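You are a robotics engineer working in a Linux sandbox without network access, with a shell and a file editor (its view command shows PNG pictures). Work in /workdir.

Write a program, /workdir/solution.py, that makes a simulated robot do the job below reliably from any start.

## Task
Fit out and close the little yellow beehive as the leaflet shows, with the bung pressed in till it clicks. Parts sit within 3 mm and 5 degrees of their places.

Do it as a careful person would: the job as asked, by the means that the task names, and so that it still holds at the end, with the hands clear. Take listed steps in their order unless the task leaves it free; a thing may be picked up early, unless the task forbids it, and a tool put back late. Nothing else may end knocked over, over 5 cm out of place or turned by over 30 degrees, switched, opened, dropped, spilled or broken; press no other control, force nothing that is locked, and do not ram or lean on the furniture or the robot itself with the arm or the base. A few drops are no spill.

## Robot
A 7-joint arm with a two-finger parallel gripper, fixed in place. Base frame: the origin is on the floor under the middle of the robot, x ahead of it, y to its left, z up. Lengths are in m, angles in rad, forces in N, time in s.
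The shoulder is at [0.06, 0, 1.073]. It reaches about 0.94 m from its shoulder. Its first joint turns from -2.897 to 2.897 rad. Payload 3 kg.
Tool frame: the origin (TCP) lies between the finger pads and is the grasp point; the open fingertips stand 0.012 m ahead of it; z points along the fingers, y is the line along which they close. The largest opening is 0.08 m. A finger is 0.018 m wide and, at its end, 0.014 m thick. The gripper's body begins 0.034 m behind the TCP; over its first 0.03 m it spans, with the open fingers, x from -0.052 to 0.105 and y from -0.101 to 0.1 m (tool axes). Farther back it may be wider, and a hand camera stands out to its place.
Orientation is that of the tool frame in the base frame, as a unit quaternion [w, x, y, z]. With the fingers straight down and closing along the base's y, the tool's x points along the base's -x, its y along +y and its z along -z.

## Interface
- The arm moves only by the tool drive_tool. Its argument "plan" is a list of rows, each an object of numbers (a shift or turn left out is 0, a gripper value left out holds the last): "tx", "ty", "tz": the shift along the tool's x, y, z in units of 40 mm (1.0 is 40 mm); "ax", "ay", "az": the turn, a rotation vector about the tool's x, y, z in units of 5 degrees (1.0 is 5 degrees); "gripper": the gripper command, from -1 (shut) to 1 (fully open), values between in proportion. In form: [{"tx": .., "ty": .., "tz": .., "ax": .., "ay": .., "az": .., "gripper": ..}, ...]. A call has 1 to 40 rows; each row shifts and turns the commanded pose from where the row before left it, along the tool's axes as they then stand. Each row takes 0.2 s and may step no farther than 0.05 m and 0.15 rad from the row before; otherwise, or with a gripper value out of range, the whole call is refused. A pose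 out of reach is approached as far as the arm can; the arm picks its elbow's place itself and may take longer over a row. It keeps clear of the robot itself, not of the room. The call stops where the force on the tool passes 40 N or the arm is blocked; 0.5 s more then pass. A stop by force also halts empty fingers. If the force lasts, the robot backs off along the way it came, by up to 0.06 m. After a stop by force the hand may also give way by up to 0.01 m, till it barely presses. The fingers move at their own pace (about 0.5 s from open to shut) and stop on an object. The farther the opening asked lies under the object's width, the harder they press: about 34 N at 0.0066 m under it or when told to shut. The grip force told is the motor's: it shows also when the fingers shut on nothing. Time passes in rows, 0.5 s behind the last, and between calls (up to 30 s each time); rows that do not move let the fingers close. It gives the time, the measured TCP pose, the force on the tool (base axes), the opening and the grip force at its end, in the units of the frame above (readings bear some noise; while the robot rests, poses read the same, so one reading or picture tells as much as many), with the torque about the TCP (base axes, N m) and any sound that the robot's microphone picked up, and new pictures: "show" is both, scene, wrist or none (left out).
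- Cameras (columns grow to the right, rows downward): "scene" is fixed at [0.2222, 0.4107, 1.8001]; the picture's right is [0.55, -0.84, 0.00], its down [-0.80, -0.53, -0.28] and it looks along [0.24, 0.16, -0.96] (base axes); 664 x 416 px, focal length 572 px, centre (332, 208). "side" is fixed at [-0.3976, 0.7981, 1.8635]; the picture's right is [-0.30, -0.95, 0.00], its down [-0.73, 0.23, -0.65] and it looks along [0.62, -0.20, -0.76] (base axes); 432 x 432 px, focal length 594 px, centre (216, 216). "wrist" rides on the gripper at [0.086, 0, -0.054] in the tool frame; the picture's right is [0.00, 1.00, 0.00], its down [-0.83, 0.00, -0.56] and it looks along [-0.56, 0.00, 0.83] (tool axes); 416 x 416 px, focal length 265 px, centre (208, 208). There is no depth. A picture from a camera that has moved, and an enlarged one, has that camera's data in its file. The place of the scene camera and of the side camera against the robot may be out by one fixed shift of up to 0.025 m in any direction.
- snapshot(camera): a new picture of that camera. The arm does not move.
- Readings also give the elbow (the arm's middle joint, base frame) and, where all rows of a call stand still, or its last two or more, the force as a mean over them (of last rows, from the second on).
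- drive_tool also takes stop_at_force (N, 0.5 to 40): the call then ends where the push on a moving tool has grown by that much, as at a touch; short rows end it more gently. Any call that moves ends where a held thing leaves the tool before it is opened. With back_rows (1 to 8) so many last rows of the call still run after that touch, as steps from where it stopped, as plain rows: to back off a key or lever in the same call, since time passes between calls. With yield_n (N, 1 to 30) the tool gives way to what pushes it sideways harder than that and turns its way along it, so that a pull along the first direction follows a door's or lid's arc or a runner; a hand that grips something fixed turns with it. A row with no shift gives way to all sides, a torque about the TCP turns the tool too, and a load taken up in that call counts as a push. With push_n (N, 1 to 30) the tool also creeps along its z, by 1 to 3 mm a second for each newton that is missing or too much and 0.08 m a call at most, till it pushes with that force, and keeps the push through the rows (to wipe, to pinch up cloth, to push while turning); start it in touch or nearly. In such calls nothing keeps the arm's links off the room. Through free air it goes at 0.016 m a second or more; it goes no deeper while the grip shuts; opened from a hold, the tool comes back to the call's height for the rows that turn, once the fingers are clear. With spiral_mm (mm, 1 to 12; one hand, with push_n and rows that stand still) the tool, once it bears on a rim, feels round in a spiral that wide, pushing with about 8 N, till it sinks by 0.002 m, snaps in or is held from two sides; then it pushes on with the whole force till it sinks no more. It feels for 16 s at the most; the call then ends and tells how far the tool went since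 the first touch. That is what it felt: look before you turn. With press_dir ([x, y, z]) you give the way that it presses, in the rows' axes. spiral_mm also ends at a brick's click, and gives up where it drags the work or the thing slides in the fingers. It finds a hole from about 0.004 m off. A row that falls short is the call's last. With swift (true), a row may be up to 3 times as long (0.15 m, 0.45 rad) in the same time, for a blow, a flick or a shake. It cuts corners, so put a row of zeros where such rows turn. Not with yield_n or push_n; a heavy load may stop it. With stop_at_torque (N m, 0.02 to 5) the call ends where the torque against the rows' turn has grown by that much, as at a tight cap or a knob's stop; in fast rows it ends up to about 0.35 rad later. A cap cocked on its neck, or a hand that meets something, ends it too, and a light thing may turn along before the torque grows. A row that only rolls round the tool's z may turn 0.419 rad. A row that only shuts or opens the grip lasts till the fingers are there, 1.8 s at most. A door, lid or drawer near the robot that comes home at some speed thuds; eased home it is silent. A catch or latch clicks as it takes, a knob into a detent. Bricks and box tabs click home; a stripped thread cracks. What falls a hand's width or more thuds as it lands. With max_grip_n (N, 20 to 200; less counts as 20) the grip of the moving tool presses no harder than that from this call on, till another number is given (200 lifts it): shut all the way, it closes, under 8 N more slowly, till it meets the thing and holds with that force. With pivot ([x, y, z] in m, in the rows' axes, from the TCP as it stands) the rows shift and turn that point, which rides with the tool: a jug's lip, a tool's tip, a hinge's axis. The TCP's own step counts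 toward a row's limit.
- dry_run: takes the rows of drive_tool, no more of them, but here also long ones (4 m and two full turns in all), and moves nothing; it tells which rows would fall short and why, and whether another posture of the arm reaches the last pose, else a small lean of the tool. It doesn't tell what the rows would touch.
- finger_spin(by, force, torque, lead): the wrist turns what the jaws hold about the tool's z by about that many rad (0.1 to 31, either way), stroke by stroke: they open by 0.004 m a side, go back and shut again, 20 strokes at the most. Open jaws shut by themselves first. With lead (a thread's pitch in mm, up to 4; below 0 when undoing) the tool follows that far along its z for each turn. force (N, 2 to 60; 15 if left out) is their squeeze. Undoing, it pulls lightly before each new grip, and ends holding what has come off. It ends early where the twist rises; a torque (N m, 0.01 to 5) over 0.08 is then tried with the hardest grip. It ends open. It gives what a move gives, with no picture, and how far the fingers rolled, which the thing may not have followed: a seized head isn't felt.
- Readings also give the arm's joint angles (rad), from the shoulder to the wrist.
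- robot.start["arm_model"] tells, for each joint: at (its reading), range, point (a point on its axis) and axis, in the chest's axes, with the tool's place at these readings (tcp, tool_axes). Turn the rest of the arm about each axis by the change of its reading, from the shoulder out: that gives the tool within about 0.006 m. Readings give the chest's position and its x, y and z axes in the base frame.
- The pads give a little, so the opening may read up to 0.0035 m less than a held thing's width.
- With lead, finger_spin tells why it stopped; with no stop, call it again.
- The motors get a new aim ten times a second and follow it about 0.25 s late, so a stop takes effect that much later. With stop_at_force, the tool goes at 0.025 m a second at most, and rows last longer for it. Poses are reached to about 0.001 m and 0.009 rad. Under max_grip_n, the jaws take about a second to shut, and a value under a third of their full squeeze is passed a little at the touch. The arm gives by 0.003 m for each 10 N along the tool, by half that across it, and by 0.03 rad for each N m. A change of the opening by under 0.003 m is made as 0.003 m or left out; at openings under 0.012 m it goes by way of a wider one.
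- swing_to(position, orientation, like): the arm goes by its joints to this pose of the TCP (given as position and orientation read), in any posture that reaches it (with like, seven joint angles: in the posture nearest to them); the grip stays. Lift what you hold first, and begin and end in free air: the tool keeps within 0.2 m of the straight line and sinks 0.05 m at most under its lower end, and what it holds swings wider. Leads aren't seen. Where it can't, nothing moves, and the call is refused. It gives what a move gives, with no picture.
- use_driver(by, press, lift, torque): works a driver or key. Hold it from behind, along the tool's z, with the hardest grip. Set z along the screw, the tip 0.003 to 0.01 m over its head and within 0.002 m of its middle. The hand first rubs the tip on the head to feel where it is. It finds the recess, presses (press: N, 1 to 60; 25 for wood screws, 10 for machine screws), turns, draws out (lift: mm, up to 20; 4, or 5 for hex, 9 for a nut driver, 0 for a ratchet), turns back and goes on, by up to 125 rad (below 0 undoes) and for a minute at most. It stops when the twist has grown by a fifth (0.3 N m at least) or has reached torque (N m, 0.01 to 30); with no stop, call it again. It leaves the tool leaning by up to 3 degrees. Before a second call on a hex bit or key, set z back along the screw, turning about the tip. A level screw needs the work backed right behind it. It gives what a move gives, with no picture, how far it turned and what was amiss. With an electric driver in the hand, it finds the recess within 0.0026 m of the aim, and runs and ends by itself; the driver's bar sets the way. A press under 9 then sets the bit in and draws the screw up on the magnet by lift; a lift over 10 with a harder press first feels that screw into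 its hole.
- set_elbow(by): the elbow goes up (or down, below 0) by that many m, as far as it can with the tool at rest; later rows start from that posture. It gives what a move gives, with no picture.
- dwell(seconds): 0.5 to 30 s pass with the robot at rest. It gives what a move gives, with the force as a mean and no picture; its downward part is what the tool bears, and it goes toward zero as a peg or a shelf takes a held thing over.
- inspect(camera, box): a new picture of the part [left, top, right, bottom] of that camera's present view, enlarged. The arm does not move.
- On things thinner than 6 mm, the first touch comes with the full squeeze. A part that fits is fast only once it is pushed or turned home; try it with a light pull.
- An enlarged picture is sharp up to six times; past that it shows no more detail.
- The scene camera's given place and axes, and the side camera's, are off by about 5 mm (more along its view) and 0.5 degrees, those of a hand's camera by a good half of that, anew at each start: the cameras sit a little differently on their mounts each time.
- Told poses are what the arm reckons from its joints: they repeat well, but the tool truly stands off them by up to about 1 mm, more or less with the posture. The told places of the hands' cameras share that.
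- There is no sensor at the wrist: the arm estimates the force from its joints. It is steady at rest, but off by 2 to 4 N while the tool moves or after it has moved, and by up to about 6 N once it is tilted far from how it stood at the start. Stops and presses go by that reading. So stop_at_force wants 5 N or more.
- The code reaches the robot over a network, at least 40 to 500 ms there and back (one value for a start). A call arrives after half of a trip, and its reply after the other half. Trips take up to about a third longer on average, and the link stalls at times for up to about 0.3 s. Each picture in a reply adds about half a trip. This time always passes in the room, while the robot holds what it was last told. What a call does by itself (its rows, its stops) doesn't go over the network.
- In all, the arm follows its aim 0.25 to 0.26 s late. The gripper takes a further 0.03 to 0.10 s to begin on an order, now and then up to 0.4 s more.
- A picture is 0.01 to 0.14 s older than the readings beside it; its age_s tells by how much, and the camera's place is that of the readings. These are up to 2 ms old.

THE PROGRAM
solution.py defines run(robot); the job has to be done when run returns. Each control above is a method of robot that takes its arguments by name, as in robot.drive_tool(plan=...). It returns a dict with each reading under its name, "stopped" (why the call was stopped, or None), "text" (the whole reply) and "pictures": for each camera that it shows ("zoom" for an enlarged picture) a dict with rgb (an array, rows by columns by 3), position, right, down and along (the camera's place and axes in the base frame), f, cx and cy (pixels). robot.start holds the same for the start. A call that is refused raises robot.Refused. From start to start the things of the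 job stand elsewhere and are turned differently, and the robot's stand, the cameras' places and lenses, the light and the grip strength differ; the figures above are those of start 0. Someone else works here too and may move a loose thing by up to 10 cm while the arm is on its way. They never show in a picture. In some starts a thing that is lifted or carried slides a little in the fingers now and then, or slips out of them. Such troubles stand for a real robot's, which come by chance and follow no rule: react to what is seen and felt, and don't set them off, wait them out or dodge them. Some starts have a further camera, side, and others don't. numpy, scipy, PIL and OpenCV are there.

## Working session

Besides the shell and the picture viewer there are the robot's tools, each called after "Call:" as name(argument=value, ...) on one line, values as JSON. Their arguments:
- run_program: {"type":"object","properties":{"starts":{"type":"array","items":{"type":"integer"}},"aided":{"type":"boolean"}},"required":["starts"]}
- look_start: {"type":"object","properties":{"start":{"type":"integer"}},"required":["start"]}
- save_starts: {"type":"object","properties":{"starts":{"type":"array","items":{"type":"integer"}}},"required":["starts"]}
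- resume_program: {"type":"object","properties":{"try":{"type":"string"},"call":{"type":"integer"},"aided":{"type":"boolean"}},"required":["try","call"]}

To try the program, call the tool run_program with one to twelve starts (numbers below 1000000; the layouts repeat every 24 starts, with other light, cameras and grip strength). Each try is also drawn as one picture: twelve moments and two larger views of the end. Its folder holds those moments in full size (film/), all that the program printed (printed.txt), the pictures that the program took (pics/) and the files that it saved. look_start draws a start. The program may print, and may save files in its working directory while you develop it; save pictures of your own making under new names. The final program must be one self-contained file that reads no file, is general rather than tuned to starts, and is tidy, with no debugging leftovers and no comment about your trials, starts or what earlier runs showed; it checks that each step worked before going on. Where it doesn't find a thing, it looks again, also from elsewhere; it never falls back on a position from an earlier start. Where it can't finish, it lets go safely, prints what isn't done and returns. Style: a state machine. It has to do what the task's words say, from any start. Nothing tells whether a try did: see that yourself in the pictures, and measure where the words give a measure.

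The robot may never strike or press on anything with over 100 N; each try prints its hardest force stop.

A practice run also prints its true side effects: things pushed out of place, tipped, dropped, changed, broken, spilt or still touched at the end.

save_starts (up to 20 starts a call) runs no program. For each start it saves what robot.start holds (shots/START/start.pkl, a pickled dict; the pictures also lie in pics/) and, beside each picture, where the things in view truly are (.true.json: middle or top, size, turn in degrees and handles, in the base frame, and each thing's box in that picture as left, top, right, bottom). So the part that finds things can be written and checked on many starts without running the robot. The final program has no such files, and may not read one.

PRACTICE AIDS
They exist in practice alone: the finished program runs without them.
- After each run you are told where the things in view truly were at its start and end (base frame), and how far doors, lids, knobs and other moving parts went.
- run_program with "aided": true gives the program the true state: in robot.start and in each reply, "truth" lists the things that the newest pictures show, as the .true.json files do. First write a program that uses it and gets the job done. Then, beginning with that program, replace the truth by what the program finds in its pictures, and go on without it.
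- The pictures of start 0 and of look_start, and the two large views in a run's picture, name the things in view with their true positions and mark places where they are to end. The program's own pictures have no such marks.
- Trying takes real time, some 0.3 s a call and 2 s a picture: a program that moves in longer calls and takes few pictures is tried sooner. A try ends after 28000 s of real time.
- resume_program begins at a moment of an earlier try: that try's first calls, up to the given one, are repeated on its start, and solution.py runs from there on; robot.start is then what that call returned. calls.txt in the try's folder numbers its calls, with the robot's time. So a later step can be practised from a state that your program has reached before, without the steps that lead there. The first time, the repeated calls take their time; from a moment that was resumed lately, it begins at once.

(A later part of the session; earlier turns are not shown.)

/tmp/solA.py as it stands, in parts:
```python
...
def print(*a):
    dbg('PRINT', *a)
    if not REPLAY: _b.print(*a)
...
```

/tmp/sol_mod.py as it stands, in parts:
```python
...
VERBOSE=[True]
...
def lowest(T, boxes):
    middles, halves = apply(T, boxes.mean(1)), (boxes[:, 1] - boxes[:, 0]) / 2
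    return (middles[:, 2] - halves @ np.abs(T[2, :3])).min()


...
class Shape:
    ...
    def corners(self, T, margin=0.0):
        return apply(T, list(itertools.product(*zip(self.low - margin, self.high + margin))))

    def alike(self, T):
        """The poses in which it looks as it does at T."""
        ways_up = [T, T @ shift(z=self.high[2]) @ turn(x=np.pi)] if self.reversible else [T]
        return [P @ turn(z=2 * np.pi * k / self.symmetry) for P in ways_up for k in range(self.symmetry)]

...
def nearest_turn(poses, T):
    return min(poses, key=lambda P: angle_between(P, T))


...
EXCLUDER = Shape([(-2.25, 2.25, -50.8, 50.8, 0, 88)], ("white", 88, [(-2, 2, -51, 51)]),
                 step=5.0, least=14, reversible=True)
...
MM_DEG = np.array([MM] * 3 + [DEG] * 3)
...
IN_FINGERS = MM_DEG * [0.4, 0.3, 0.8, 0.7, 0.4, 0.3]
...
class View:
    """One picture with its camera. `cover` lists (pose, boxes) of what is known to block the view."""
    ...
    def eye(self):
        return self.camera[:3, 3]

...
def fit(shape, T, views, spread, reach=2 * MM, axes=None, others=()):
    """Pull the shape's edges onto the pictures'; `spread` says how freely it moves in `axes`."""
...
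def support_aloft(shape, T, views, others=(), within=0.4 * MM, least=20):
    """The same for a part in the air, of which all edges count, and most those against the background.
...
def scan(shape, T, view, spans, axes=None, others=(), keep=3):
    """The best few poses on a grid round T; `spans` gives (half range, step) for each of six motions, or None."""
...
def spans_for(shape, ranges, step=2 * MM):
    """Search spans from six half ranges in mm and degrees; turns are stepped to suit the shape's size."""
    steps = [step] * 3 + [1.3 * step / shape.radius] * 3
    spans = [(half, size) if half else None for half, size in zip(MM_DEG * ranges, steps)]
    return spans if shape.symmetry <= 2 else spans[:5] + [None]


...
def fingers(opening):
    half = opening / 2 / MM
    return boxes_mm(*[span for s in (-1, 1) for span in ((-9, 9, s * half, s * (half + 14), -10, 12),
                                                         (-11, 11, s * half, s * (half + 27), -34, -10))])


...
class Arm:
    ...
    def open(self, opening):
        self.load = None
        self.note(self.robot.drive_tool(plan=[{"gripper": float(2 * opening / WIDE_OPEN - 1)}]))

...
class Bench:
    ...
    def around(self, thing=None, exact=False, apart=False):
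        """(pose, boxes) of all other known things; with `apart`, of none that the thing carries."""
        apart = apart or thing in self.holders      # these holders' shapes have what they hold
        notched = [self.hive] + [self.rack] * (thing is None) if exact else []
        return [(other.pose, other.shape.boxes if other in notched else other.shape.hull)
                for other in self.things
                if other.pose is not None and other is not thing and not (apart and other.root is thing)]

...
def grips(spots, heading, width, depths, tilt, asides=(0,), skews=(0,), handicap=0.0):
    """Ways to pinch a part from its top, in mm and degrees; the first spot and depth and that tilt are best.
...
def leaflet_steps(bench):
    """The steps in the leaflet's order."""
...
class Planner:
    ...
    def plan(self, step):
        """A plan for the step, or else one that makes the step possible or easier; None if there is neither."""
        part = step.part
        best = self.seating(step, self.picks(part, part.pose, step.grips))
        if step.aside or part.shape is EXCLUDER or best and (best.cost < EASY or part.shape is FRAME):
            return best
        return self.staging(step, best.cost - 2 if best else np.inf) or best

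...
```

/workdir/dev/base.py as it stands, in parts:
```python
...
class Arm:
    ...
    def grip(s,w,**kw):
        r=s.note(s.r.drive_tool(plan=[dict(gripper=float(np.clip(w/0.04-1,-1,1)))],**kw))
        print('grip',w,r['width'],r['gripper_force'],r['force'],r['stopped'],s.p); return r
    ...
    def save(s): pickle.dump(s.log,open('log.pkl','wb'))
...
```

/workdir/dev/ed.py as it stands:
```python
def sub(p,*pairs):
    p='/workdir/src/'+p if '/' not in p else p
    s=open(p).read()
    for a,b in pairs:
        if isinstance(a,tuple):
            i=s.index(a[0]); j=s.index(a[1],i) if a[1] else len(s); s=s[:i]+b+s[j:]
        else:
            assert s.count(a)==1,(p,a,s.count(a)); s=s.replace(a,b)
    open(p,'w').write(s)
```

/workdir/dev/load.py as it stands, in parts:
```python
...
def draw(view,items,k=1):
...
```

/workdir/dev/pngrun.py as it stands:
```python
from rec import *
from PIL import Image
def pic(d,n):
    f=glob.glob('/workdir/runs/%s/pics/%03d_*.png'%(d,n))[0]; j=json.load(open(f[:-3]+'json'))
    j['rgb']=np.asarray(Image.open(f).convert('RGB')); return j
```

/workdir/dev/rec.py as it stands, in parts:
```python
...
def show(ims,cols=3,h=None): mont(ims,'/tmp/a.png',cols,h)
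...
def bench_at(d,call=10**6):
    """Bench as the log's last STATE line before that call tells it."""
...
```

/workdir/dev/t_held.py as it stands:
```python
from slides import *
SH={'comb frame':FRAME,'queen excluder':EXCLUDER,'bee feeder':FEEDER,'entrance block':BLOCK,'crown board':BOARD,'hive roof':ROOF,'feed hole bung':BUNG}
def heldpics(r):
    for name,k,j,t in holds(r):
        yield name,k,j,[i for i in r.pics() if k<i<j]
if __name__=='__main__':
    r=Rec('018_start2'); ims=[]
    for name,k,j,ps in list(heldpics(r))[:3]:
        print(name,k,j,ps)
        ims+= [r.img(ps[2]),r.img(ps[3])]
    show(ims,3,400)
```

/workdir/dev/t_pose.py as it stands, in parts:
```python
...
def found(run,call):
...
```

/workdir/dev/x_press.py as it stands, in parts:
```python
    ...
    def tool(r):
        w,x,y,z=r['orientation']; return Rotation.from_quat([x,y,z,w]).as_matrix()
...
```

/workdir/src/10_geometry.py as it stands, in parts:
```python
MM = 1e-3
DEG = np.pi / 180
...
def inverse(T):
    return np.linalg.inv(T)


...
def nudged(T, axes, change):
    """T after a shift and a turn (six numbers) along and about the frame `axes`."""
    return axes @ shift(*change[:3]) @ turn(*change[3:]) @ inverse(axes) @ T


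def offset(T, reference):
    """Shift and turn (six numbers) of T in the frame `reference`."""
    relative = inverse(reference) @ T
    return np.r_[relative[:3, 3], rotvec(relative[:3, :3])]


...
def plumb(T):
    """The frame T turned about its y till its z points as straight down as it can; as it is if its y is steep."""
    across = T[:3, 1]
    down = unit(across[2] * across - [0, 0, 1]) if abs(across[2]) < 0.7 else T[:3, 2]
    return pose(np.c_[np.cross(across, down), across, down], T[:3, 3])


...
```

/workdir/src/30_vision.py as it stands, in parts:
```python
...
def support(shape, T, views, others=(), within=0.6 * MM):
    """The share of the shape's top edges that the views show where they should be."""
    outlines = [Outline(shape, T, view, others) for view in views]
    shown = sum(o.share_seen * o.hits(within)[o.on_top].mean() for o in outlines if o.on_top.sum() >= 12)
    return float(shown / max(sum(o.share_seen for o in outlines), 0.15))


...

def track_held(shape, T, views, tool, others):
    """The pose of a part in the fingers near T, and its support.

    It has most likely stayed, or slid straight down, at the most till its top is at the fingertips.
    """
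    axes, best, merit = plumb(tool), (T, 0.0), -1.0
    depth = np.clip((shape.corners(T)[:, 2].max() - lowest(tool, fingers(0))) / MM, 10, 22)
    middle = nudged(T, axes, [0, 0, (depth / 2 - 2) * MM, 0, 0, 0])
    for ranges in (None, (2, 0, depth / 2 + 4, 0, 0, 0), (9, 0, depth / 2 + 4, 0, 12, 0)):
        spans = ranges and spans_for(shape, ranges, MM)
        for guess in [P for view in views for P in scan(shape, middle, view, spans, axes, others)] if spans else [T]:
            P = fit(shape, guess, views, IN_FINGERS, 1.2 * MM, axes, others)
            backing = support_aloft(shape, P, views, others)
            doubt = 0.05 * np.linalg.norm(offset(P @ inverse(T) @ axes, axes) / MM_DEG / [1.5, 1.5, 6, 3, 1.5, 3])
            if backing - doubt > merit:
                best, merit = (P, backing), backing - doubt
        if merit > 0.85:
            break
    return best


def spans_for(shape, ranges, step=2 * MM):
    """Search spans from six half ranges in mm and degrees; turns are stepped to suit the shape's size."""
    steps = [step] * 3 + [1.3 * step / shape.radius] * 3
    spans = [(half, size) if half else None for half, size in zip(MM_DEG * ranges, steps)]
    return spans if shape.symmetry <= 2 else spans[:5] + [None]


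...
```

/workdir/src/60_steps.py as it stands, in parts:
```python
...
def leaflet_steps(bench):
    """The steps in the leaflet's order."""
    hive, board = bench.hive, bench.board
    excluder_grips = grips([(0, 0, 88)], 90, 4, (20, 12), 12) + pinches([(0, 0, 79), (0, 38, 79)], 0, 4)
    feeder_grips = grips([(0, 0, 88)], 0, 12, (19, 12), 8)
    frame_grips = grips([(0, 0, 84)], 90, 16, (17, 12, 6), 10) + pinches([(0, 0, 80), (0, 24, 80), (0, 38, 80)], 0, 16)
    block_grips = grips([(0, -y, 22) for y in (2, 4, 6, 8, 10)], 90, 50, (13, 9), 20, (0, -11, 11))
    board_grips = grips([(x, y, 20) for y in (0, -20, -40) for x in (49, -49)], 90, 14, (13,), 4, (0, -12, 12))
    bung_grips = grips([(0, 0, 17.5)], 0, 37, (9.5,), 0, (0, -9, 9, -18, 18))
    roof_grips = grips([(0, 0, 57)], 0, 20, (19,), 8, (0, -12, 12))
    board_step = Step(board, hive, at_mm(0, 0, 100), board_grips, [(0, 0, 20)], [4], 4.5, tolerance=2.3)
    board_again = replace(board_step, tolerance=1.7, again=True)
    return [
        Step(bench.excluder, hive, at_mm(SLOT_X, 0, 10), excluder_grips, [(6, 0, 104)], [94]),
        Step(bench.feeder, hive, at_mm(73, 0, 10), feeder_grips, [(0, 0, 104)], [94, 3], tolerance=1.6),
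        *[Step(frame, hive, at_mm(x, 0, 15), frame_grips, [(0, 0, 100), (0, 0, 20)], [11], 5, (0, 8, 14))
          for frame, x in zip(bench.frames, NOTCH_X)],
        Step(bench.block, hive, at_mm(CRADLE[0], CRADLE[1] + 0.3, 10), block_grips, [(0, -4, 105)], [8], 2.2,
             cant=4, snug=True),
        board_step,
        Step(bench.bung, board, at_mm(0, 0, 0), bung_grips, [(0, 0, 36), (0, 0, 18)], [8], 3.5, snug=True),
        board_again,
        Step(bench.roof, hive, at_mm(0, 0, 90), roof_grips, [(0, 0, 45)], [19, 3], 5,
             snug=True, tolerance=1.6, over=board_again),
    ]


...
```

View /tmp/a.png

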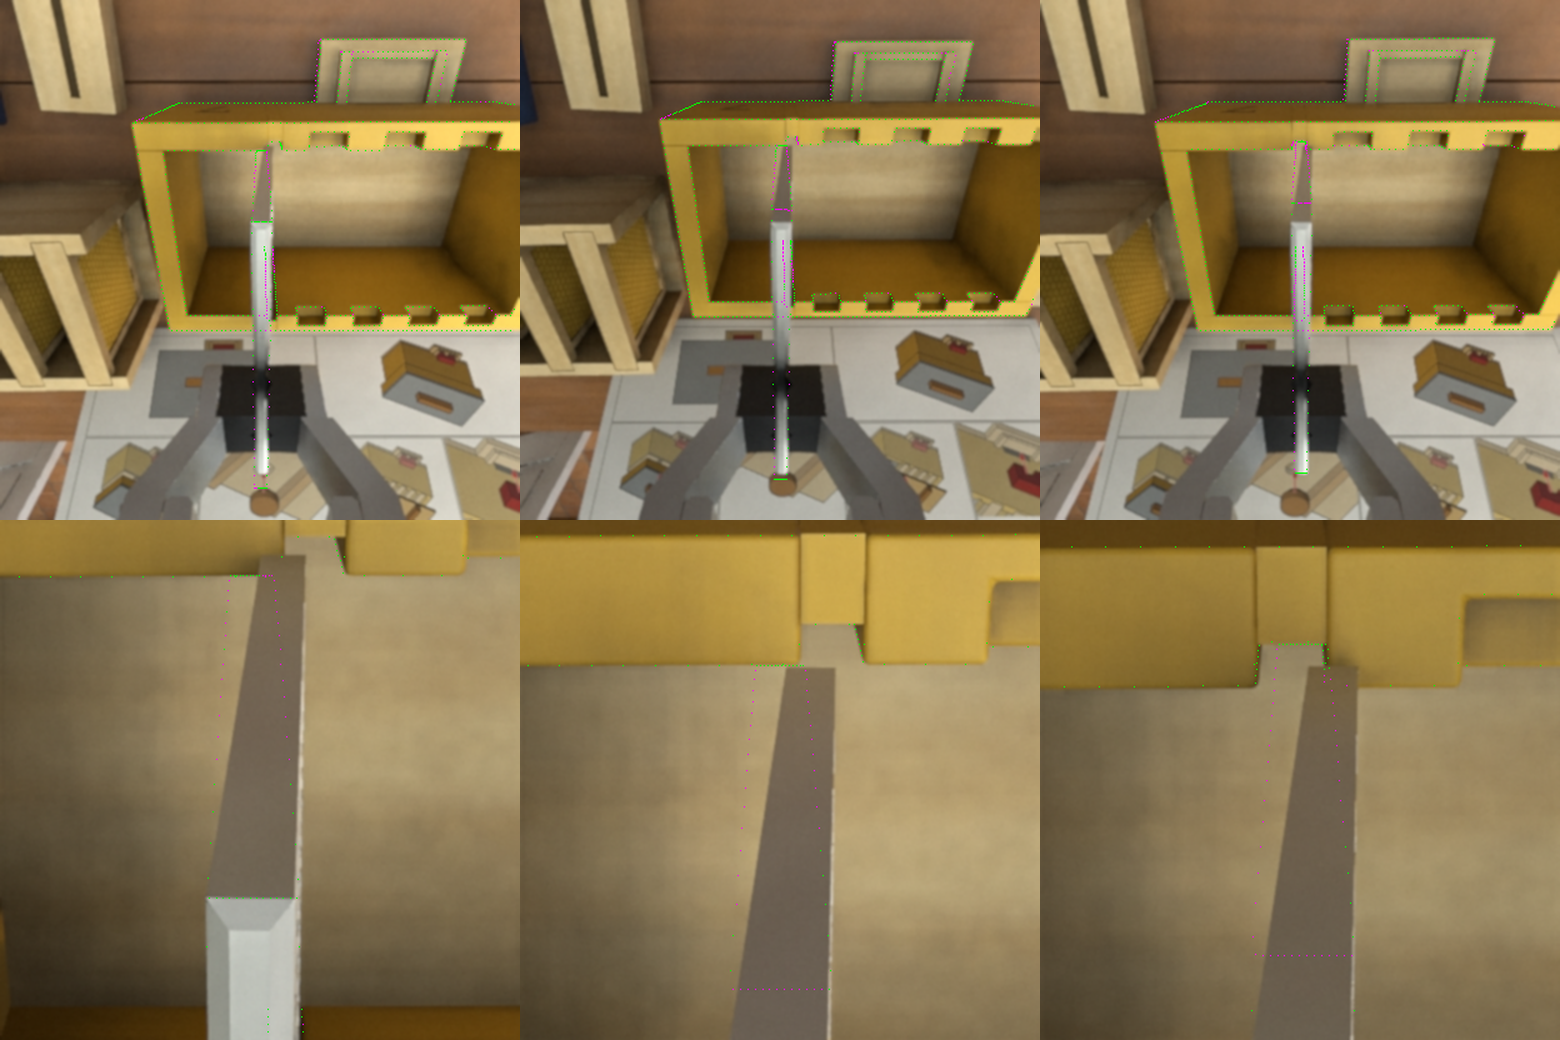

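```bash
cd /workdir; python - <<'E'
from PIL import Image,ImageDraw
import glob,os
fs=sorted(glob.glob('runs/062_start145/pics/*.png'))
fs=[f for f in fs if int(os.path.basename(f)[:3]) in (158,164,187,191,208,209,215,227,228,246,266,267,292,293,302,311,312,316,317,326)]
im=Image.new('RGB',(280*5,1120))
for i,f in enumerate(fs):
    t=Image.open(f).convert('RGB').resize((280,280)); ImageDraw.Draw(t).text((3,3),os.path.basename(f),fill=(0,255,0)); im.paste(t,(280*(i%5),280*(i//5)))
im.save('/tmp/a.png')
E
```

```text
(no output)
```

View /tmp/a.png

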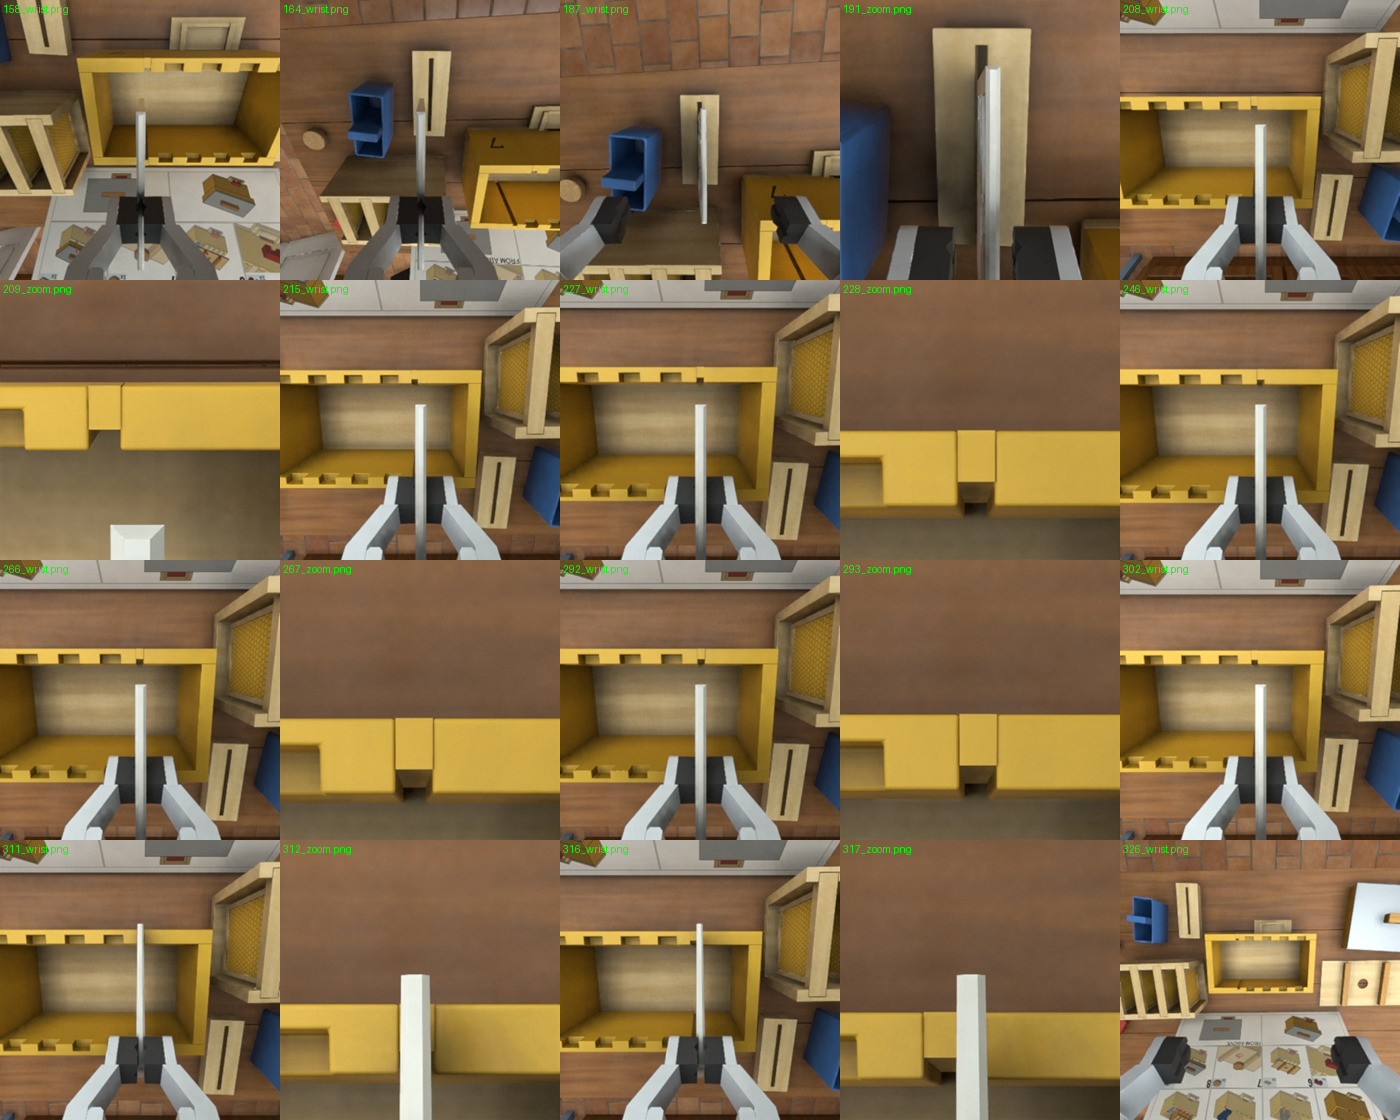

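```bash
cd /workdir/dev; cat mkheld.py t_held2.py; ls -la held.pkl; grep -h "HELD1" ../runs/0[4-6]*/log.txt | wc -l; for d in ../runs/0[3-6]*_start*; do [ -f $d/log.txt ] && awk -v d=$(basename $d) '/== /{p=$4" "$5} /held |HELD1/{ if (p ~ /queen/) print d, $0}' $d/log.txt; done | awk '$3=="HELD1" || $4<0.85' | head -50
```

```text
# data set of held parts with the truth, from aided runs
from t_held import *
out=[]
for d in sorted(glob.glob('/workdir/runs/03*')):
    if not glob.glob(d+'/rec00.pkl'): continue
    r=Rec(d)
    if not r.log[0][2].get('truth'): continue
    try:
      for name,k,j,t in holds(r):
        sh=SH[name]
        if sh not in (FRAME,ROOF,BLOCK,EXCLUDER,FEEDER,BOARD,BUNG) or t['tilt']>1.5: continue
        ps=[i for i in r.pics() if k<i<j]
        if not ps: continue
        ps=[i for i in ps if i<=ps[0]+1]
        ts=[x for x in r.log[ps[0]][2]['truth'] if x['name']==name]
        P=upright((*t['centre'][:2],t['foot_top_z'][0]),np.radians(t['yaw']))
        y=r.tool(k)[:3,1]
        # long axis convention
        cands=[P,P@turn(z=np.pi/2)]
        w=r.log[k][2]['width']
        ax={FRAME:0,EXCLUDER:0,FEEDER:1,BOARD:0,ROOF:1,BUNG:0,BLOCK:0 if w>0.04 else 1}[sh]
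        P=max(cands,key=lambda P:abs(P[:3,ax]@y))
        T=r.tool(ps[0])@inverse(r.tool(k))@P
        if not ts: continue
        x=min(ts,key=lambda x:np.linalg.norm(x['centre']-apply(T,sh.middle)))
        b=bench_at(d.split('/')[-1],k)
        th=min([q for q in b.things if q.shape is sh and q.pose is not None],key=lambda q:np.linalg.norm(q.pose[:3,3]-P[:3,3])); b.lodge(th,None,None)
        out.append(dict(run=d.split('/')[-1],call=ps[0],name=name,T=T,tool=r.tool(ps[0]),width=r.reply(ps[0])['width'],mount=r.mount,pics=[list(r.log[i][2]['pictures'].values())[0] for i in ps],others=b.around(exact=True),true=x))
    except Exception as e: print(d,repr(e))
pickle.dump(out,open('/workdir/dev/held.pkl','wb')); print(len(out))
from rec import *
from t_held import SH
import sol_mod
D=pickle.load(open('/workdir/dev/held.pkl','rb'))
def views(d): return [View(p,d['mount'],[(d['tool'],fingers(d['width']+2*MM)+[[-1.5*MM],[1.5*MM]]*np.array([1,0,1]))]) for p in d['pics']]
def centred(d):
    sh=SH[d['name']]; T=d['T']; tool=d['tool']; y=tool[:3,1]; a=max(range(2),key=lambda a:abs(T[:3,a]@y)); v=T[:3,a]*np.sign(T[:3,a]@y)
    m0=apply(T,sh.middle)
    T=nudged(T,shift(*tool[:3,3]),np.r_[0,0,0,np.cross(v,y)]) if sh is not BUNG else T
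    off=(T[:3,3]-tool[:3,3])@y; off=off-np.sign(off)*0.049*(sh is BOARD)
    T=shift(*-off*y)@T; d['T']=T
    return np.linalg.norm(m0-d['true']['centre'])<0.02 and abs(v@y)>0.99
D=[d for d in D if centred(d)]
for name in sys.argv[1:]:
    E=[]; t0=time.time()
    for d in D:
        if name not in d['name']: continue
        sh=SH[d['name']]; ax=plumb(d['tool'])[:3,:3]
        G,b=track_held(sh,d['T'],views(d),d['tool'],d['others'])
        if b<0.45: G=d['T']
        true=(d['true']['centre']-apply(d['T'],sh.middle))@ax/MM; err=(apply(G,sh.middle)-d['true']['centre'])@ax/MM
        e=[err[0],err[2],lean_of(G)/DEG-d['true']['tilt']]; E.append(e)
        if np.linalg.norm(true)>2.5 or np.abs(e).max()>1.5 or abs(lean_of(d['T'])/DEG-d['true']['tilt'])>1.5: print(d['run'],d['call'],'true',np.round(true[[0,2]],1),round(d['true']['tilt'],1),'nom %.1f'%(lean_of(d['T'])/DEG),'| err',np.round(e,1),'%.2f'%b)
    E=np.array(E); print('==',name,len(E),'mean',E.mean(0).round(2),'rms',np.sqrt((E**2).mean(0)).round(2),'t %.2f'%((time.time()-t0)/len(E)))
-rw-r--r-- 1 agent agent 259762988 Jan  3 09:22 held.pkl
134
032_start37 [49] HELD1 0.987 [ 1.5  0.1  2.3  0.1 -0.3 -0. ]
032_start38 [44] HELD1 0.965 [ 0.7 -0.2  2.2  0.2  0.2 -0.1]
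033_start2 [48] HELD1 0.985 [-0.7  0.2 -2.2 -0.   0.2  0. ]
034_start11 [56] HELD1 0.965 [ 1.1  0.1 -5.9 -0.2 -1.3 -0.1]
034_start11 [72] HELD1 0.913 [-1.7  0.  -3.7 -0.1 -1.5 -0.1]
034_start11 [76] HELD1 0.956 [-0.7  0.1 -4.6 -0.3 -0.4 -0.1]
034_start6 [46] HELD1 0.858 [ 0.1 -0.2  4.1  0.2 -0.1 -0.2]
034_start6 [50] held 0.828 [ 0.4 -0.1  4.4  0.1  0.1 -0.1]
034_start6 [62] HELD1 0.798 [ 2.9  0.1  1.8  0.2  0.1 -0. ]
035_start53 [61] HELD1 0.925 [-1.3  0.   1.6  0.1 -0.1  0. ]
035_start57 [48] HELD1 0.999 [-0.5 -0.   2.9 -0.   0.2  0.1]
036_start60 [45] HELD1 0.993 [ 0.2  0.1  2.9  0.1 -0.1  0.1]
036_start60 [81] HELD1 0.744 [0.2 0.1 6.6 0.3 0.4 0.3]
036_start62 [43] HELD1 0.744 [-1.3  0.2  1.7 -0.3  0.1  0.1]
039_start78 [47] HELD1 0.986 [-2.5 -0.1  1.3  0.1 -0.2 -0.1]
039_start79 [56] HELD1 0.894 [ 0.5  0.1 -2.8 -0.1 -0.1  0.1]
039_start80 [47] HELD1 0.814 [ 0.5  0.1 -2.9  0.1 -0.1  0. ]
039_start80 [50] held 0.832 [ 0.5  0.3 -2.5  0.  -0.3  0.1]
039_start81 [48] HELD1 0.868 [-0.2  0.2  1.   0.   0.8  0. ]
039_start87 [47] HELD1 0.977 [ 0.6  0.2  2.  -0.1  0.   0.1]
040_start96 [57] HELD1 0.896 [ 0.4  0.1 -2.8 -0.   0.1  0. ]
040_start97 [46] HELD1 0.984 [ 0.3 -0.  -1.8  0.2 -0.4 -0. ]
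041_start103 [57] HELD1 0.947 [ 1.   0.1  1.3  0.1  0.3 -0.1]
041_start104 [46] HELD1 0.993 [-1.6  0.2  2.6 -0.2 -0.1  0.2]
041_start97 [45] held 0.726 [-0.1  0.2 -0.  -0.  -0.1  0.1]
057_start121 [49] HELD1 0.951 [-0.5  0.1  2.9 -0.1  0.2 -0. ]
057_start122 [61] HELD1 0.884 [-0.4  0.2 -4.5 -0.2 -0.8 -0. ]
057_start123 [64] HELD1 0.841 [-1.4  0.2  8.5  0.  -0.3  0.1]
060_start132 [49] held 0.817 [ 1.  -0.1 -0.5  0.  -0.3 -0. ]
061_start133 [49] HELD1 1.000 [ 0.2 -0.1  2.8  0.2  0.1 -0.1]
061_start136 [48] HELD1 1.000 [-2.1  0.   0.6  0.  -0.1 -0.2]
063_start148 [49] held 0.783 [ 0.2  0.2 -1.  -0.3 -0.   0. ]
```

```bash
cd /workdir/dev; for d in ../runs/0[4-6]*_start*; do [ -f $d/log.txt ] && awk -v d=$(basename $d) '/== /{p=$4} /\] held |HELD1/{ print p, d, $0}' $d/log.txt; done > /tmp/held.txt; python - <<'E'
import numpy as np,collections
D=collections.defaultdict(list)
for l in open('/tmp/held.txt'):
    w=l.split(); D[w[0]].append(float(w[4]))
for k,v in D.items(): print(k,len(v),np.round(np.percentile(v,[0,2,5,10,25,50,90]),2))
E
awk '$5<0.62 && $1!="roof"' /tmp/held.txt | head -60
```

```text
queen 65 [0.73 0.79 0.84 0.88 0.92 0.96 1.  ]
feeder 55 [0.66 0.82 0.83 0.86 0.88 0.9  0.93]
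comb 455 [0.51 0.63 0.7  0.75 0.84 0.89 0.95]
entrance 137 [0.   0.   0.   0.   0.78 0.88 0.95]
crown 65 [0.66 0.69 0.71 0.76 0.85 0.92 0.96]
bung 151 [0.45 0.49 0.5  0.53 0.61 0.69 0.79]
roof 120 [0.52 0.59 0.62 0.64 0.69 0.72 0.8 ]
frame 22 [0.67 0.71 0.77 0.78 0.8  0.9  0.95]
entrance 040_start100 [318] held 0.178 [-0.1  0.   0.6 -0.1  0.  -0. ]
entrance 040_start101 [520] held 0.000 [ 0.2 -0.  -0.5  0.6 -0.2  0.1]
entrance 040_start101 [534] held 0.000 [-0.2  0.3 -0.4  0.6 -0.2 -0. ]
bung 040_start96 [442] held 0.549 [-0.  -0.  -0.9  0.   0.   0. ]
comb 040_start97 [233] HELD1 0.555 [-2.6 -0.1  4.9 -0.1  3.5 -0.1]
entrance 040_start97 [328] held 0.000 [ 0.3 -0.   1.6  0.1 -0.1  0. ]
entrance 040_start97 [347] held 0.000 [ 0.1  0.2  0.3  0.1 -2.6 -0.1]
entrance 040_start97 [355] held 0.492 [ 0.2  0.1  2.5  0.3 -5.  -0. ]
entrance 040_start97 [362] HELD1 0.441 [-3.9  0.2  3.9  0.1 -5.1 -0.1]
entrance 040_start97 [365] HELD1 0.603 [-2.2  0.2  2.8  0.3 -5.1 -0.1]
entrance 040_start97 [369] held 0.496 [-2.3  0.2  2.8  0.2 -5.1 -0.1]
entrance 040_start97 [381] held 0.000 [-2.2  0.2  2.8  0.3 -5.1 -0.1]
entrance 040_start97 [385] held 0.321 [-0.4  0.2  3.6  0.2 -5.1 -0.1]
entrance 040_start97 [397] held 0.000 [-2.2  0.2  2.8  0.3 -5.1 -0.1]
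entrance 041_start102 [436] held 0.000 [ 1.1  0.   0.7  0.4 -4.7  0. ]
entrance 041_start102 [445] held 0.000 [ 1.  -0.1  0.4  0.6 -4.7  0.1]
entrance 041_start102 [459] held 0.000 [ 1.1 -0.2  0.3  0.5 -4.7  0.1]
entrance 041_start102 [474] held 0.000 [ 1.2 -0.1  0.7  0.5 -4.8  0.1]
entrance 041_start102 [483] held 0.000 [ 1.1  0.1  1.   0.3 -4.8  0. ]
entrance 041_start102 [503] held 0.000 [ 1.6  0.2  1.4  0.2 -9.9 -0.1]
entrance 041_start105 [410] held 0.000 [ 1.7  0.1 -1.5 -0.  -0.1 -0. ]
bung 041_start105 [498] held 0.596 [-0.1  0.1 -0.7 -0.3 -0.  -0. ]
bung 041_start107 [410] held 0.617 [-0.1  0.  -0.4 -0.2 -0.   0. ]
bung 041_start107 [413] held 0.614 [-0.   0.  -0.1 -0.2 -0.1  0. ]
bung 042_start102 [543] held 0.592 [-0.1 -0.1 -0.7  0.2 -0.   0. ]
entrance 042_start103 [425] held 0.614 [-1.1  0.1  0.  -0.   0.  -0.1]
entrance 042_start103 [617] held 0.000 [ 1.4  0.1  4.4 -0.  -0.2 -0. ]
entrance 042_start110 [372] held 0.000 [ 0.3  0.  -0.5  0.  -0.1  0. ]
bung 042_start111 [415] held 0.595 [ 0.8  0.  -1.1 -0.   0.   0. ]
bung 049_start111 [30] held 0.447 [-0.  -0.  -0.2 -0.1 -0.   0. ]
bung 049_start111 [34] held 0.547 [-0.2 -0.1 -0.9 -0.2  0.   0.1]
bung 049_start111 [38] held 0.488 [-0.3 -0.1 -1.  -0.5 -0.   0.1]
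bung 049_start111 [42] held 0.518 [-0.2 -0.2 -1.  -0.7 -0.   0.1]
bung 049_start111 [46] held 0.515 [-0.2 -0.3 -0.8 -0.7 -0.1  0.2]
bung 049_start111 [50] held 0.486 [-0.3 -0.3 -1.4 -0.8 -0.1  0.2]
bung 049_start111 [54] held 0.502 [-0.1 -0.4 -1.2 -0.7 -0.1  0.2]
bung 049_start111 [61] held 0.528 [-0.1 -0.3 -1.3 -0.7 -0.2  0.1]
bung 049_start111 [156] held 0.492 [-0.1  0.1 -0.2 -0.1 -0.   0. ]
bung 049_start111 [160] held 0.512 [-0.2  0.1 -1.  -0.2 -0.1  0. ]
bung 049_start111 [164] held 0.486 [-0.8  0.1  0.4 -0.3 -0.2  0.1]
bung 049_start111 [168] held 0.541 [-0.  -0.  -0.5 -0.3 -0.2  0.1]
bung 049_start111 [172] held 0.467 [ 0.   0.1 -0.5 -0.4 -0.2  0.1]
bung 049_start111 [176] held 0.503 [-0.   0.2 -0.6 -0.4 -0.2  0.1]
bung 049_start111 [180] held 0.504 [ 0.   0.1 -0.3 -0.4 -0.2  0.1]
bung 049_start111 [187] held 0.513 [ 0.1  0.1 -0.3 -0.4 -0.2  0.1]
bung 051_start113 [460] HELD1 0.584 [-1.9  0.1  0.6 -0.2  0.   0.1]
bung 051_start113 [463] held 0.560 [-2.   0.2  0.5 -0.1  0.1  0. ]
bung 051_start113 [481] held 0.599 [-2.9  0.2  1.3  0.2  0.5 -0.1]
bung 051_start113 [494] held 0.584 [-3.   0.2  1.1  0.1  0.6 -0. ]
bung 051_start113 [499] held 0.591 [-3.   0.2  1.2  0.2  0.7 -0.1]
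bung 051_start113 [517] held 0.597 [-3.2  0.2  1.   0.2  1.1 -0.1]
bung 051_start113 [532] held 0.604 [-3.2  0.1  1.4  0.1  1.4 -0.1]
bung 051_start113 [550] held 0.603 [-3.2  0.3  1.5  0.2  1.6 -0.1]
bung 051_start113 [563] held 0.599 [-3.2  0.2  1.6  0.2  1.9 -0.1]
bung 051_start113 [568] held 0.536 [-3.4  0.2  1.2  0.3  1.8 -0.1]
bung 051_start113 [589] held 0.587 [-3.5  0.2  1.3  0.4  2.3 -0.2]
bung 051_start113 [632] HELD1 0.520 [ 0.9  0.1 -2.8  0.1  0.1 -0. ]
bung 051_start113 [635] held 0.564 [ 1.8  0.2 -3.3  0.2  0.1 -0.1]
bung 051_start113 [638] held 0.501 [ 1.7  0.1 -3.4  0.3  0.2 -0.1]
entrance 051_start114 [369] held 0.000 [ 0.4  0.  -0.6 -0.2 -0.   0.1]
```

```bash
cd /workdir/dev; grep -n "def plumb" -A8 ../src/10_geometry.py; cat > /tmp/x.py <<'E'
from pngrun import *
b=bench_at('063_start145',36); arm=b.arm; VERBOSE[0]=False
steps=leaflet_steps(b); pl=Planner(b,steps); plan=pl.plan(steps[0]); held=inverse(plan.grip.tool)
def track_swung(shape,T,views,tool,others):
    axes=plumb(tool); found=[]
    for swing in (0,-30*DEG,30*DEG):
      for rough in scan(shape,nudged(T,axes,[0,0,0,0,swing,0]),views[0],spans_for(shape,(20,0,20,0,16,0),1.5*MM),axes,others,4):
        for view in views:
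            for guess in scan(shape,rough,view,spans_for(shape,(3,0,3,4,3,0),MM),axes,others,1):
                P=fit(shape,guess,views,IN_FINGERS,1.2*MM,axes,others)
                found.append((P,support_aloft(shape,P,views,others)))
    return max(found,key=second)
ims=[]
for n in (76,81,85,96,102,114,119,132,138,152,158,164,208,215,227,266,311,316):
    p=pic('062_start145',n); tool=View(p).told@inverse(arm.lens_place)
    cover=[(tool, fingers(0.0042 + 2 * MM) + [[-1.5 * MM], [1.5 * MM]] * np.array([1, 0, 1]))]
    views=[View(pic('062_start145',k),arm.mount,cover) for k in (n,n+1)]; t0=time.time()
    T,back=track_swung(EXCLUDER,tool@held,views,tool,b.around(b.excluder,exact=True)[:1])
    print(n,round(back,3),np.round(offset(inverse(tool) @ T @ plan.grip.tool, np.eye(4)) / MM_DEG, 1),'from seat',np.round(offset(nearest_turn(EXCLUDER.alike(T),steps[0].goal),steps[0].goal)/MM_DEG,1),round(time.time()-t0,1))
    if n in (76,85,132,152,208,311): ims+=[draw(v,[(EXCLUDER,T)]) for v in views]
show(ims,4,390)
E
PYTHONPATH=.:$PYTHONPATH python /tmp/x.py
```

```text
94:def plumb(T):
95-    """The frame T turned about its y till its z points as straight down as it can; as it is if its y is steep."""
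96-    across = T[:3, 1]
97-    down = unit(across[2] * across - [0, 0, 1]) if abs(across[2]) < 0.7 else T[:3, 2]
98-    return pose(np.c_[np.cross(across, down), across, down], T[:3, 3])
99-
100-
101-def boxes_mm(*spans):
102-    """Boxes from rows of (x0, x1, y0, y1, z0, z1) in mm."""
76 0.743 [-11.5   0.4  21.1  -1.2 -31.7   0.3] from seat [ 5.2 52.3 98.1 31.6  1.  -0.6] 1.5
81 0.787 [-11.5   0.4  21.1  -1.2 -31.7   0.3] from seat [ 4.7 52.2 98.1 31.6  1.1 -0.7] 1.8
85 0.658 [-0.4  0.5 20.7 -1.6 -1.7 -0.1] from seat [  3.    0.8 101.4   1.6   1.5  -0.3] 1.1
96 0.667 [ -9.    0.4  16.8  -1.1 -37.7   0.3] from seat [ -2.   57.3 107.3  37.6   0.9  -0.7] 1.2
102 0.757 [-2.5  0.3 15.8 -1.4  1.  -0.2] from seat [  4.1   0.2 105.8  -1.1   1.4  -0.2] 1.1
114 0.706 [-12.7  -0.   -8.8  -0.   24.9  -0. ] from seat [  0.2 -21.5 123.9 -25.    0.   -0.3] 1.1
119 0.83 [-0.   0.3 16.3 -1.5 -1.2 -0.2] from seat [  3.    1.8 104.7   1.1   1.5  -0.2] 1.1
132 0.663 [-12.5  -0.  -12.7  -0.1  20.6  -0. ] from seat [  0.2 -13.5 125.1 -20.6  -0.4  -0.4] 1.1
138 0.681 [-10.2   0.3  19.1  -1.2 -27.8   0.2] from seat [  5.   50.5 104.7  27.7   0.5  -0.5] 1.1
152 0.784 [ -2.8   0.1  16.1  -0.9 -41.2   0.3] from seat [  0.1  58.4 103.8  41.2   0.3  -0.4] 1.1
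158 0.791 [ -3.7  -0.1  15.4   0.1 -31.7  -0. ] from seat [  6.7  48.6 123.1  32.2  -0.6  -0.1] 1.1
164 0.837 [ -1.4   0.1  14.5  -0.7 -12.8  -0.1] from seat [128.3 -94.9 109.5  13.4  -3.3  -2.4] 1.0
208 0.809 [ 11.8   0.    3.2  -1.1 -15.6  -0.2] from seat [  7.5  12.1 107.1   0.3  -1.2  -0.2] 1.3
215 0.888 [ -1.6  -0.2   1.9   1.8 -49.9  -0. ] from seat [  2.7 -53.8 109.4 -29.8   1.6   0.3] 1.1
227 0.891 [ -1.3  -0.2   0.9   1.8 -48.9  -0. ] from seat [ -2.4 -53.3  87.  -28.8   1.6   0.3] 1.0
266 0.891 [ -1.6  -0.2   1.9   1.8 -49.9  -0. ] from seat [ -1.9 -53.2  86.8 -29.9   1.6   0.3] 1.0
311 0.554 [-19.6   0.1  12.3   0.   13.9   0. ] from seat [-0.  19.7 84.4 34.  -0.2 -0.1] 1.3
316 0.555 [  6.9  -0.3  28.6   0.9 -18.9   0.3] from seat [ 4.7  7.9 73.3  1.1  0.8 -0.2] 1.2
```

```bash
cd /workdir/dev; python - <<'E'
from ed import sub
sub('30_vision.py',
(('def track_held(','def spans_for('),'''def track_held(shape, T, views, tool, others):
    """The pose of a part in the fingers near T, and its support.

    It has most likely stayed, or slid straight down, at the most till its top is at the fingertips.
    A thin part may hang askew from there.
    """
    axes, best, merit = plumb(tool), (T, 0.0), -1.0
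    depth = np.clip((shape.corners(T)[:, 2].max() - lowest(tool, fingers(0))) / MM, 10, 30)
    middle, slide = nudged(T, axes, [0, 0, (depth / 2 - 2) * MM, 0, 0, 0]), depth / 2 + 4
    askew = [(2, 0, slide, 4, 2, 0), (6, 0, slide, 3, 16, 0)] if shape is EXCLUDER else []
    for ranges in (None, (2, 0, slide, 0, 0, 0), (9, 0, slide, 0, 12, 0), *askew):
        spans = ranges and spans_for(shape, ranges, MM)
        for guess in [P for view in views for P in scan(shape, middle, view, spans, axes, others)] if spans else [T]:
            P = fit(shape, guess, views, IN_FINGERS, 1.2 * MM, axes, others)
            backing = support_aloft(shape, P, views, others)
            doubt = 0.05 * np.linalg.norm(offset(P @ inverse(T) @ axes, axes) / MM_DEG / [1.5, 1.5, 6, 3, 1.5, 3])
            if backing - doubt > merit:
                best, merit = (P, backing), backing - doubt
        if merit > 0.85:
            break
    return best


'''))
E
cat > /tmp/x.py <<'E'
from pngrun import *
b=bench_at('063_start145',36); arm=b.arm; VERBOSE[0]=False
steps=leaflet_steps(b); pl=Planner(b,steps); plan=pl.plan(steps[0]); g=[g for g in grips([(0,0,88)],90,4,(20,),4) if g.cost==0][0]; held=inverse(g.tool)
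ims=[]
for n in (76,81,85,96,102,114,119,132,138,152,158,164,208,215,227,266,311,316):
    if n==208: held=inverse(g.tool)
    p=pic('062_start145',n); tool=View(p).told@inverse(arm.lens_place)
    cover=[(tool, fingers(0.0042 + 2 * MM) + [[-1.5 * MM], [1.5 * MM]] * np.array([1, 0, 1]))]
    views=[View(pic('062_start145',k),arm.mount,cover) for k in (n,n+1)]; t0=time.time()
    T,back=track_held(EXCLUDER,tool@held,views,tool,b.around(b.excluder,exact=True)[:1])
    if back>.45: held=inverse(tool)@T
    print(n,round(back,3),np.round(offset(inverse(tool) @ T @ g.tool, np.eye(4)) / MM_DEG, 1),'from seat',np.round(offset(nearest_turn(EXCLUDER.alike(T),steps[0].goal),steps[0].goal)/MM_DEG,1),round(time.time()-t0,1))
    if n in (76,85,132,152,164,208): ims+=[draw(v,[(EXCLUDER,T)],2) for v in views]
show(ims,4,390)
E
PYTHONPATH=.:$PYTHONPATH python /tmp/x.py
```

```text
76 0.836 [ 0.9  0.2 13.1 -2.1 -1.1 -0.2] from seat [ 3.4 -0.3 95.3  1.   2.1 -0.2] 2.2
81 0.83 [ 0.9  0.2 13.1 -2.  -1.  -0.2] from seat [ 3.3 -0.5 95.3  1.   1.9 -0.2] 2.0
85 0.888 [-1.3  0.2 18.  -2.  -0.2 -0.3] from seat [  2.6  -0.2 103.9   0.1   2.   -0.2] 1.5
96 0.88 [-1.4  0.2 18.2 -2.  -0.4 -0.3] from seat [-3.7  0.8 89.9  0.3  2.  -0.1] 0.0
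102 0.879 [-1.4  0.2 18.2 -2.  -0.4 -0.4] from seat [  3.4   0.9 103.5   0.3   2.   -0.1] 0.0
114 0.879 [-1.5  0.2 18.2 -2.  -0.4 -0.4] from seat [-2.6 -0.2 90.1  0.3  1.9 -0. ] 0.0
119 0.876 [-1.5  0.2 18.2 -1.9 -0.4 -0.4] from seat [  2.6   2.1 102.8   0.3   1.9  -0. ] 0.0
132 0.883 [-1.5  0.2 18.2 -1.9 -0.7 -0.4] from seat [-2.3  2.6 89.7  0.6  1.4  0. ] 0.0
138 0.855 [-1.5  0.2 18.1 -1.9 -0.7 -0.4] from seat [ 3.7  5.2 97.4  0.6  1.4  0. ] 0.0
152 0.481 [-0.9  0.2 23.5 -1.8  1.4 -0.4] from seat [-1.5  0.8 76.9 -1.4  1.3  0. ] 2.4
158 0.422 [-1.1  0.3 27.3 -1.9  1.7 -0.4] from seat [ 3.7  0.7 99.3 -1.2  1.4 -0. ] 3.6
164 0.407 [-0.3  0.7 23.8 -2.9  0.3 -0.4] from seat [ 124.3 -114.7   98.     0.3   -0.8   -2.7] 2.6
208 0.589 [ 1.7 -0.   0.3 -0.1 -9.9  0. ] from seat [  5.9   9.6 106.8   6.   -0.2  -0.2] 2.7
215 0.546 [ 5.   0.  -3.8 -0.1 -7.6  0.1] from seat [  5.3   7.4 108.9  12.5  -0.2  -0.2] 1.9
227 0.619 [ 7.7  0.  -4.9  0.1 -7.5  0.1] from seat [-0.   9.1 88.1 12.5 -0.1 -0.2] 1.8
266 0.674 [ 8.2 -0.2 -1.2  0.9 -9.5  0.4] from seat [-0.9  9.4 84.6 10.5  0.8 -0.3] 1.8
311 0.642 [-1.6 -0.  29.   0.8 -6.3  0.5] from seat [-1.3 17.2 64.9 13.8  0.8 -0.4] 2.4
316 0.684 [-3.5 -0.3 35.7  1.1 -6.3  0.5] from seat [ 4.5 18.8 65.  13.8  1.  -0.3] 1.8
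```

```bash
cd /workdir/dev; python - <<'E'
from ed import sub
sub('30_vision.py',('[(2, 0, slide, 4, 2, 0), (6, 0, slide, 3, 16, 0)]','[(2, 0, slide, 4, 2, 0)]'),('A thin part may hang askew from there.','The thin excluder may hang askew from there.'))
sub('60_steps.py',('90, 4, (20, 12), 12)','90, 4, (29, 20, 12), 12)'))
E
cd ..; awk '$1>380{printf "%s:%s%s ",$1,$2,substr($4,1,2)}' runs/062_start148/calls.txt; ls runs/062_start148/pics/*.png | xargs -n1 basename | tail -24| tr '\n' ' '; python - <<'E'
from PIL import Image,ImageDraw
import glob,os
fs=sorted(glob.glob('runs/062_start148/pics/*.png'))[-12:]
im=Image.new('RGB',(380*4,1140))
for i,f in enumerate(fs):
    t=Image.open(f).convert('RGB').resize((380,380)); ImageDraw.Draw(t).text((3,3),os.path.basename(f),fill=(0,255,0)); im.paste(t,(380*(i%4),380*(i//4)))
im.save('/tmp/a.png')
E
```

```text
381:704.0dr 382:704.1sn 383:705.1dr 384:707.1dr 385:708.0dr 386:708.9dr 387:709.7dr 388:710.5dr 389:711.8dr 390:713.5dr 391:714.7dr 392:722.5dr 393:723.8dr 394:723.9sn 395:725.5dr 396:726.3dr 397:727.1dr 398:727.9dr 399:728.7dr 400:729.5dr 401:730.3dr 402:731.1dr 403:731.9dr 404:732.6dr 405:734.3dr 406:735.3dr 407:737.9dr 408:745.4dr 409:745.5in 410:747.3dr 411:748.5dr 412:753.8dr 413:753.9sn 414:759.3dr 415:759.4sn 416:768.9dr 417:769.0sn 418:770.2dr 419:770.2in 420:776.1dr 421:776.2in 422:777.2dr 423:779.1dr 424:779.9dr 425:780.7dr 426:781.5dr 427:782.3dr 428:784.0dr 429:785.6dr 430:788.1dr 431:793.5dr 432:795.3dr 433:797.8dr 434:806.3dr 435:807.5dr 436:807.6sn 437:815.1dr 438:815.9dr 439:816.0sn 440:835.7dr 441:835.8in 442:841.2dr 443:841.3in 444:848.9dr 445:850.6se 446:850.7in 447:882.7dr 360_zoom.png 377_wrist.png 379_zoom.png 381_zoom.png 396_wrist.png 397_zoom.png 412_zoom.png 416_wrist.png 418_wrist.png 420_wrist.png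 422_zoom.png 424_wrist.png 437_wrist.png 453_zoom.png 457_wrist.png 459_wrist.png 461_wrist.png 463_zoom.png 465_zoom.png 481_wrist.png 484_wrist.png 487_zoom.png 489_zoom.png 492_zoom.png 
```

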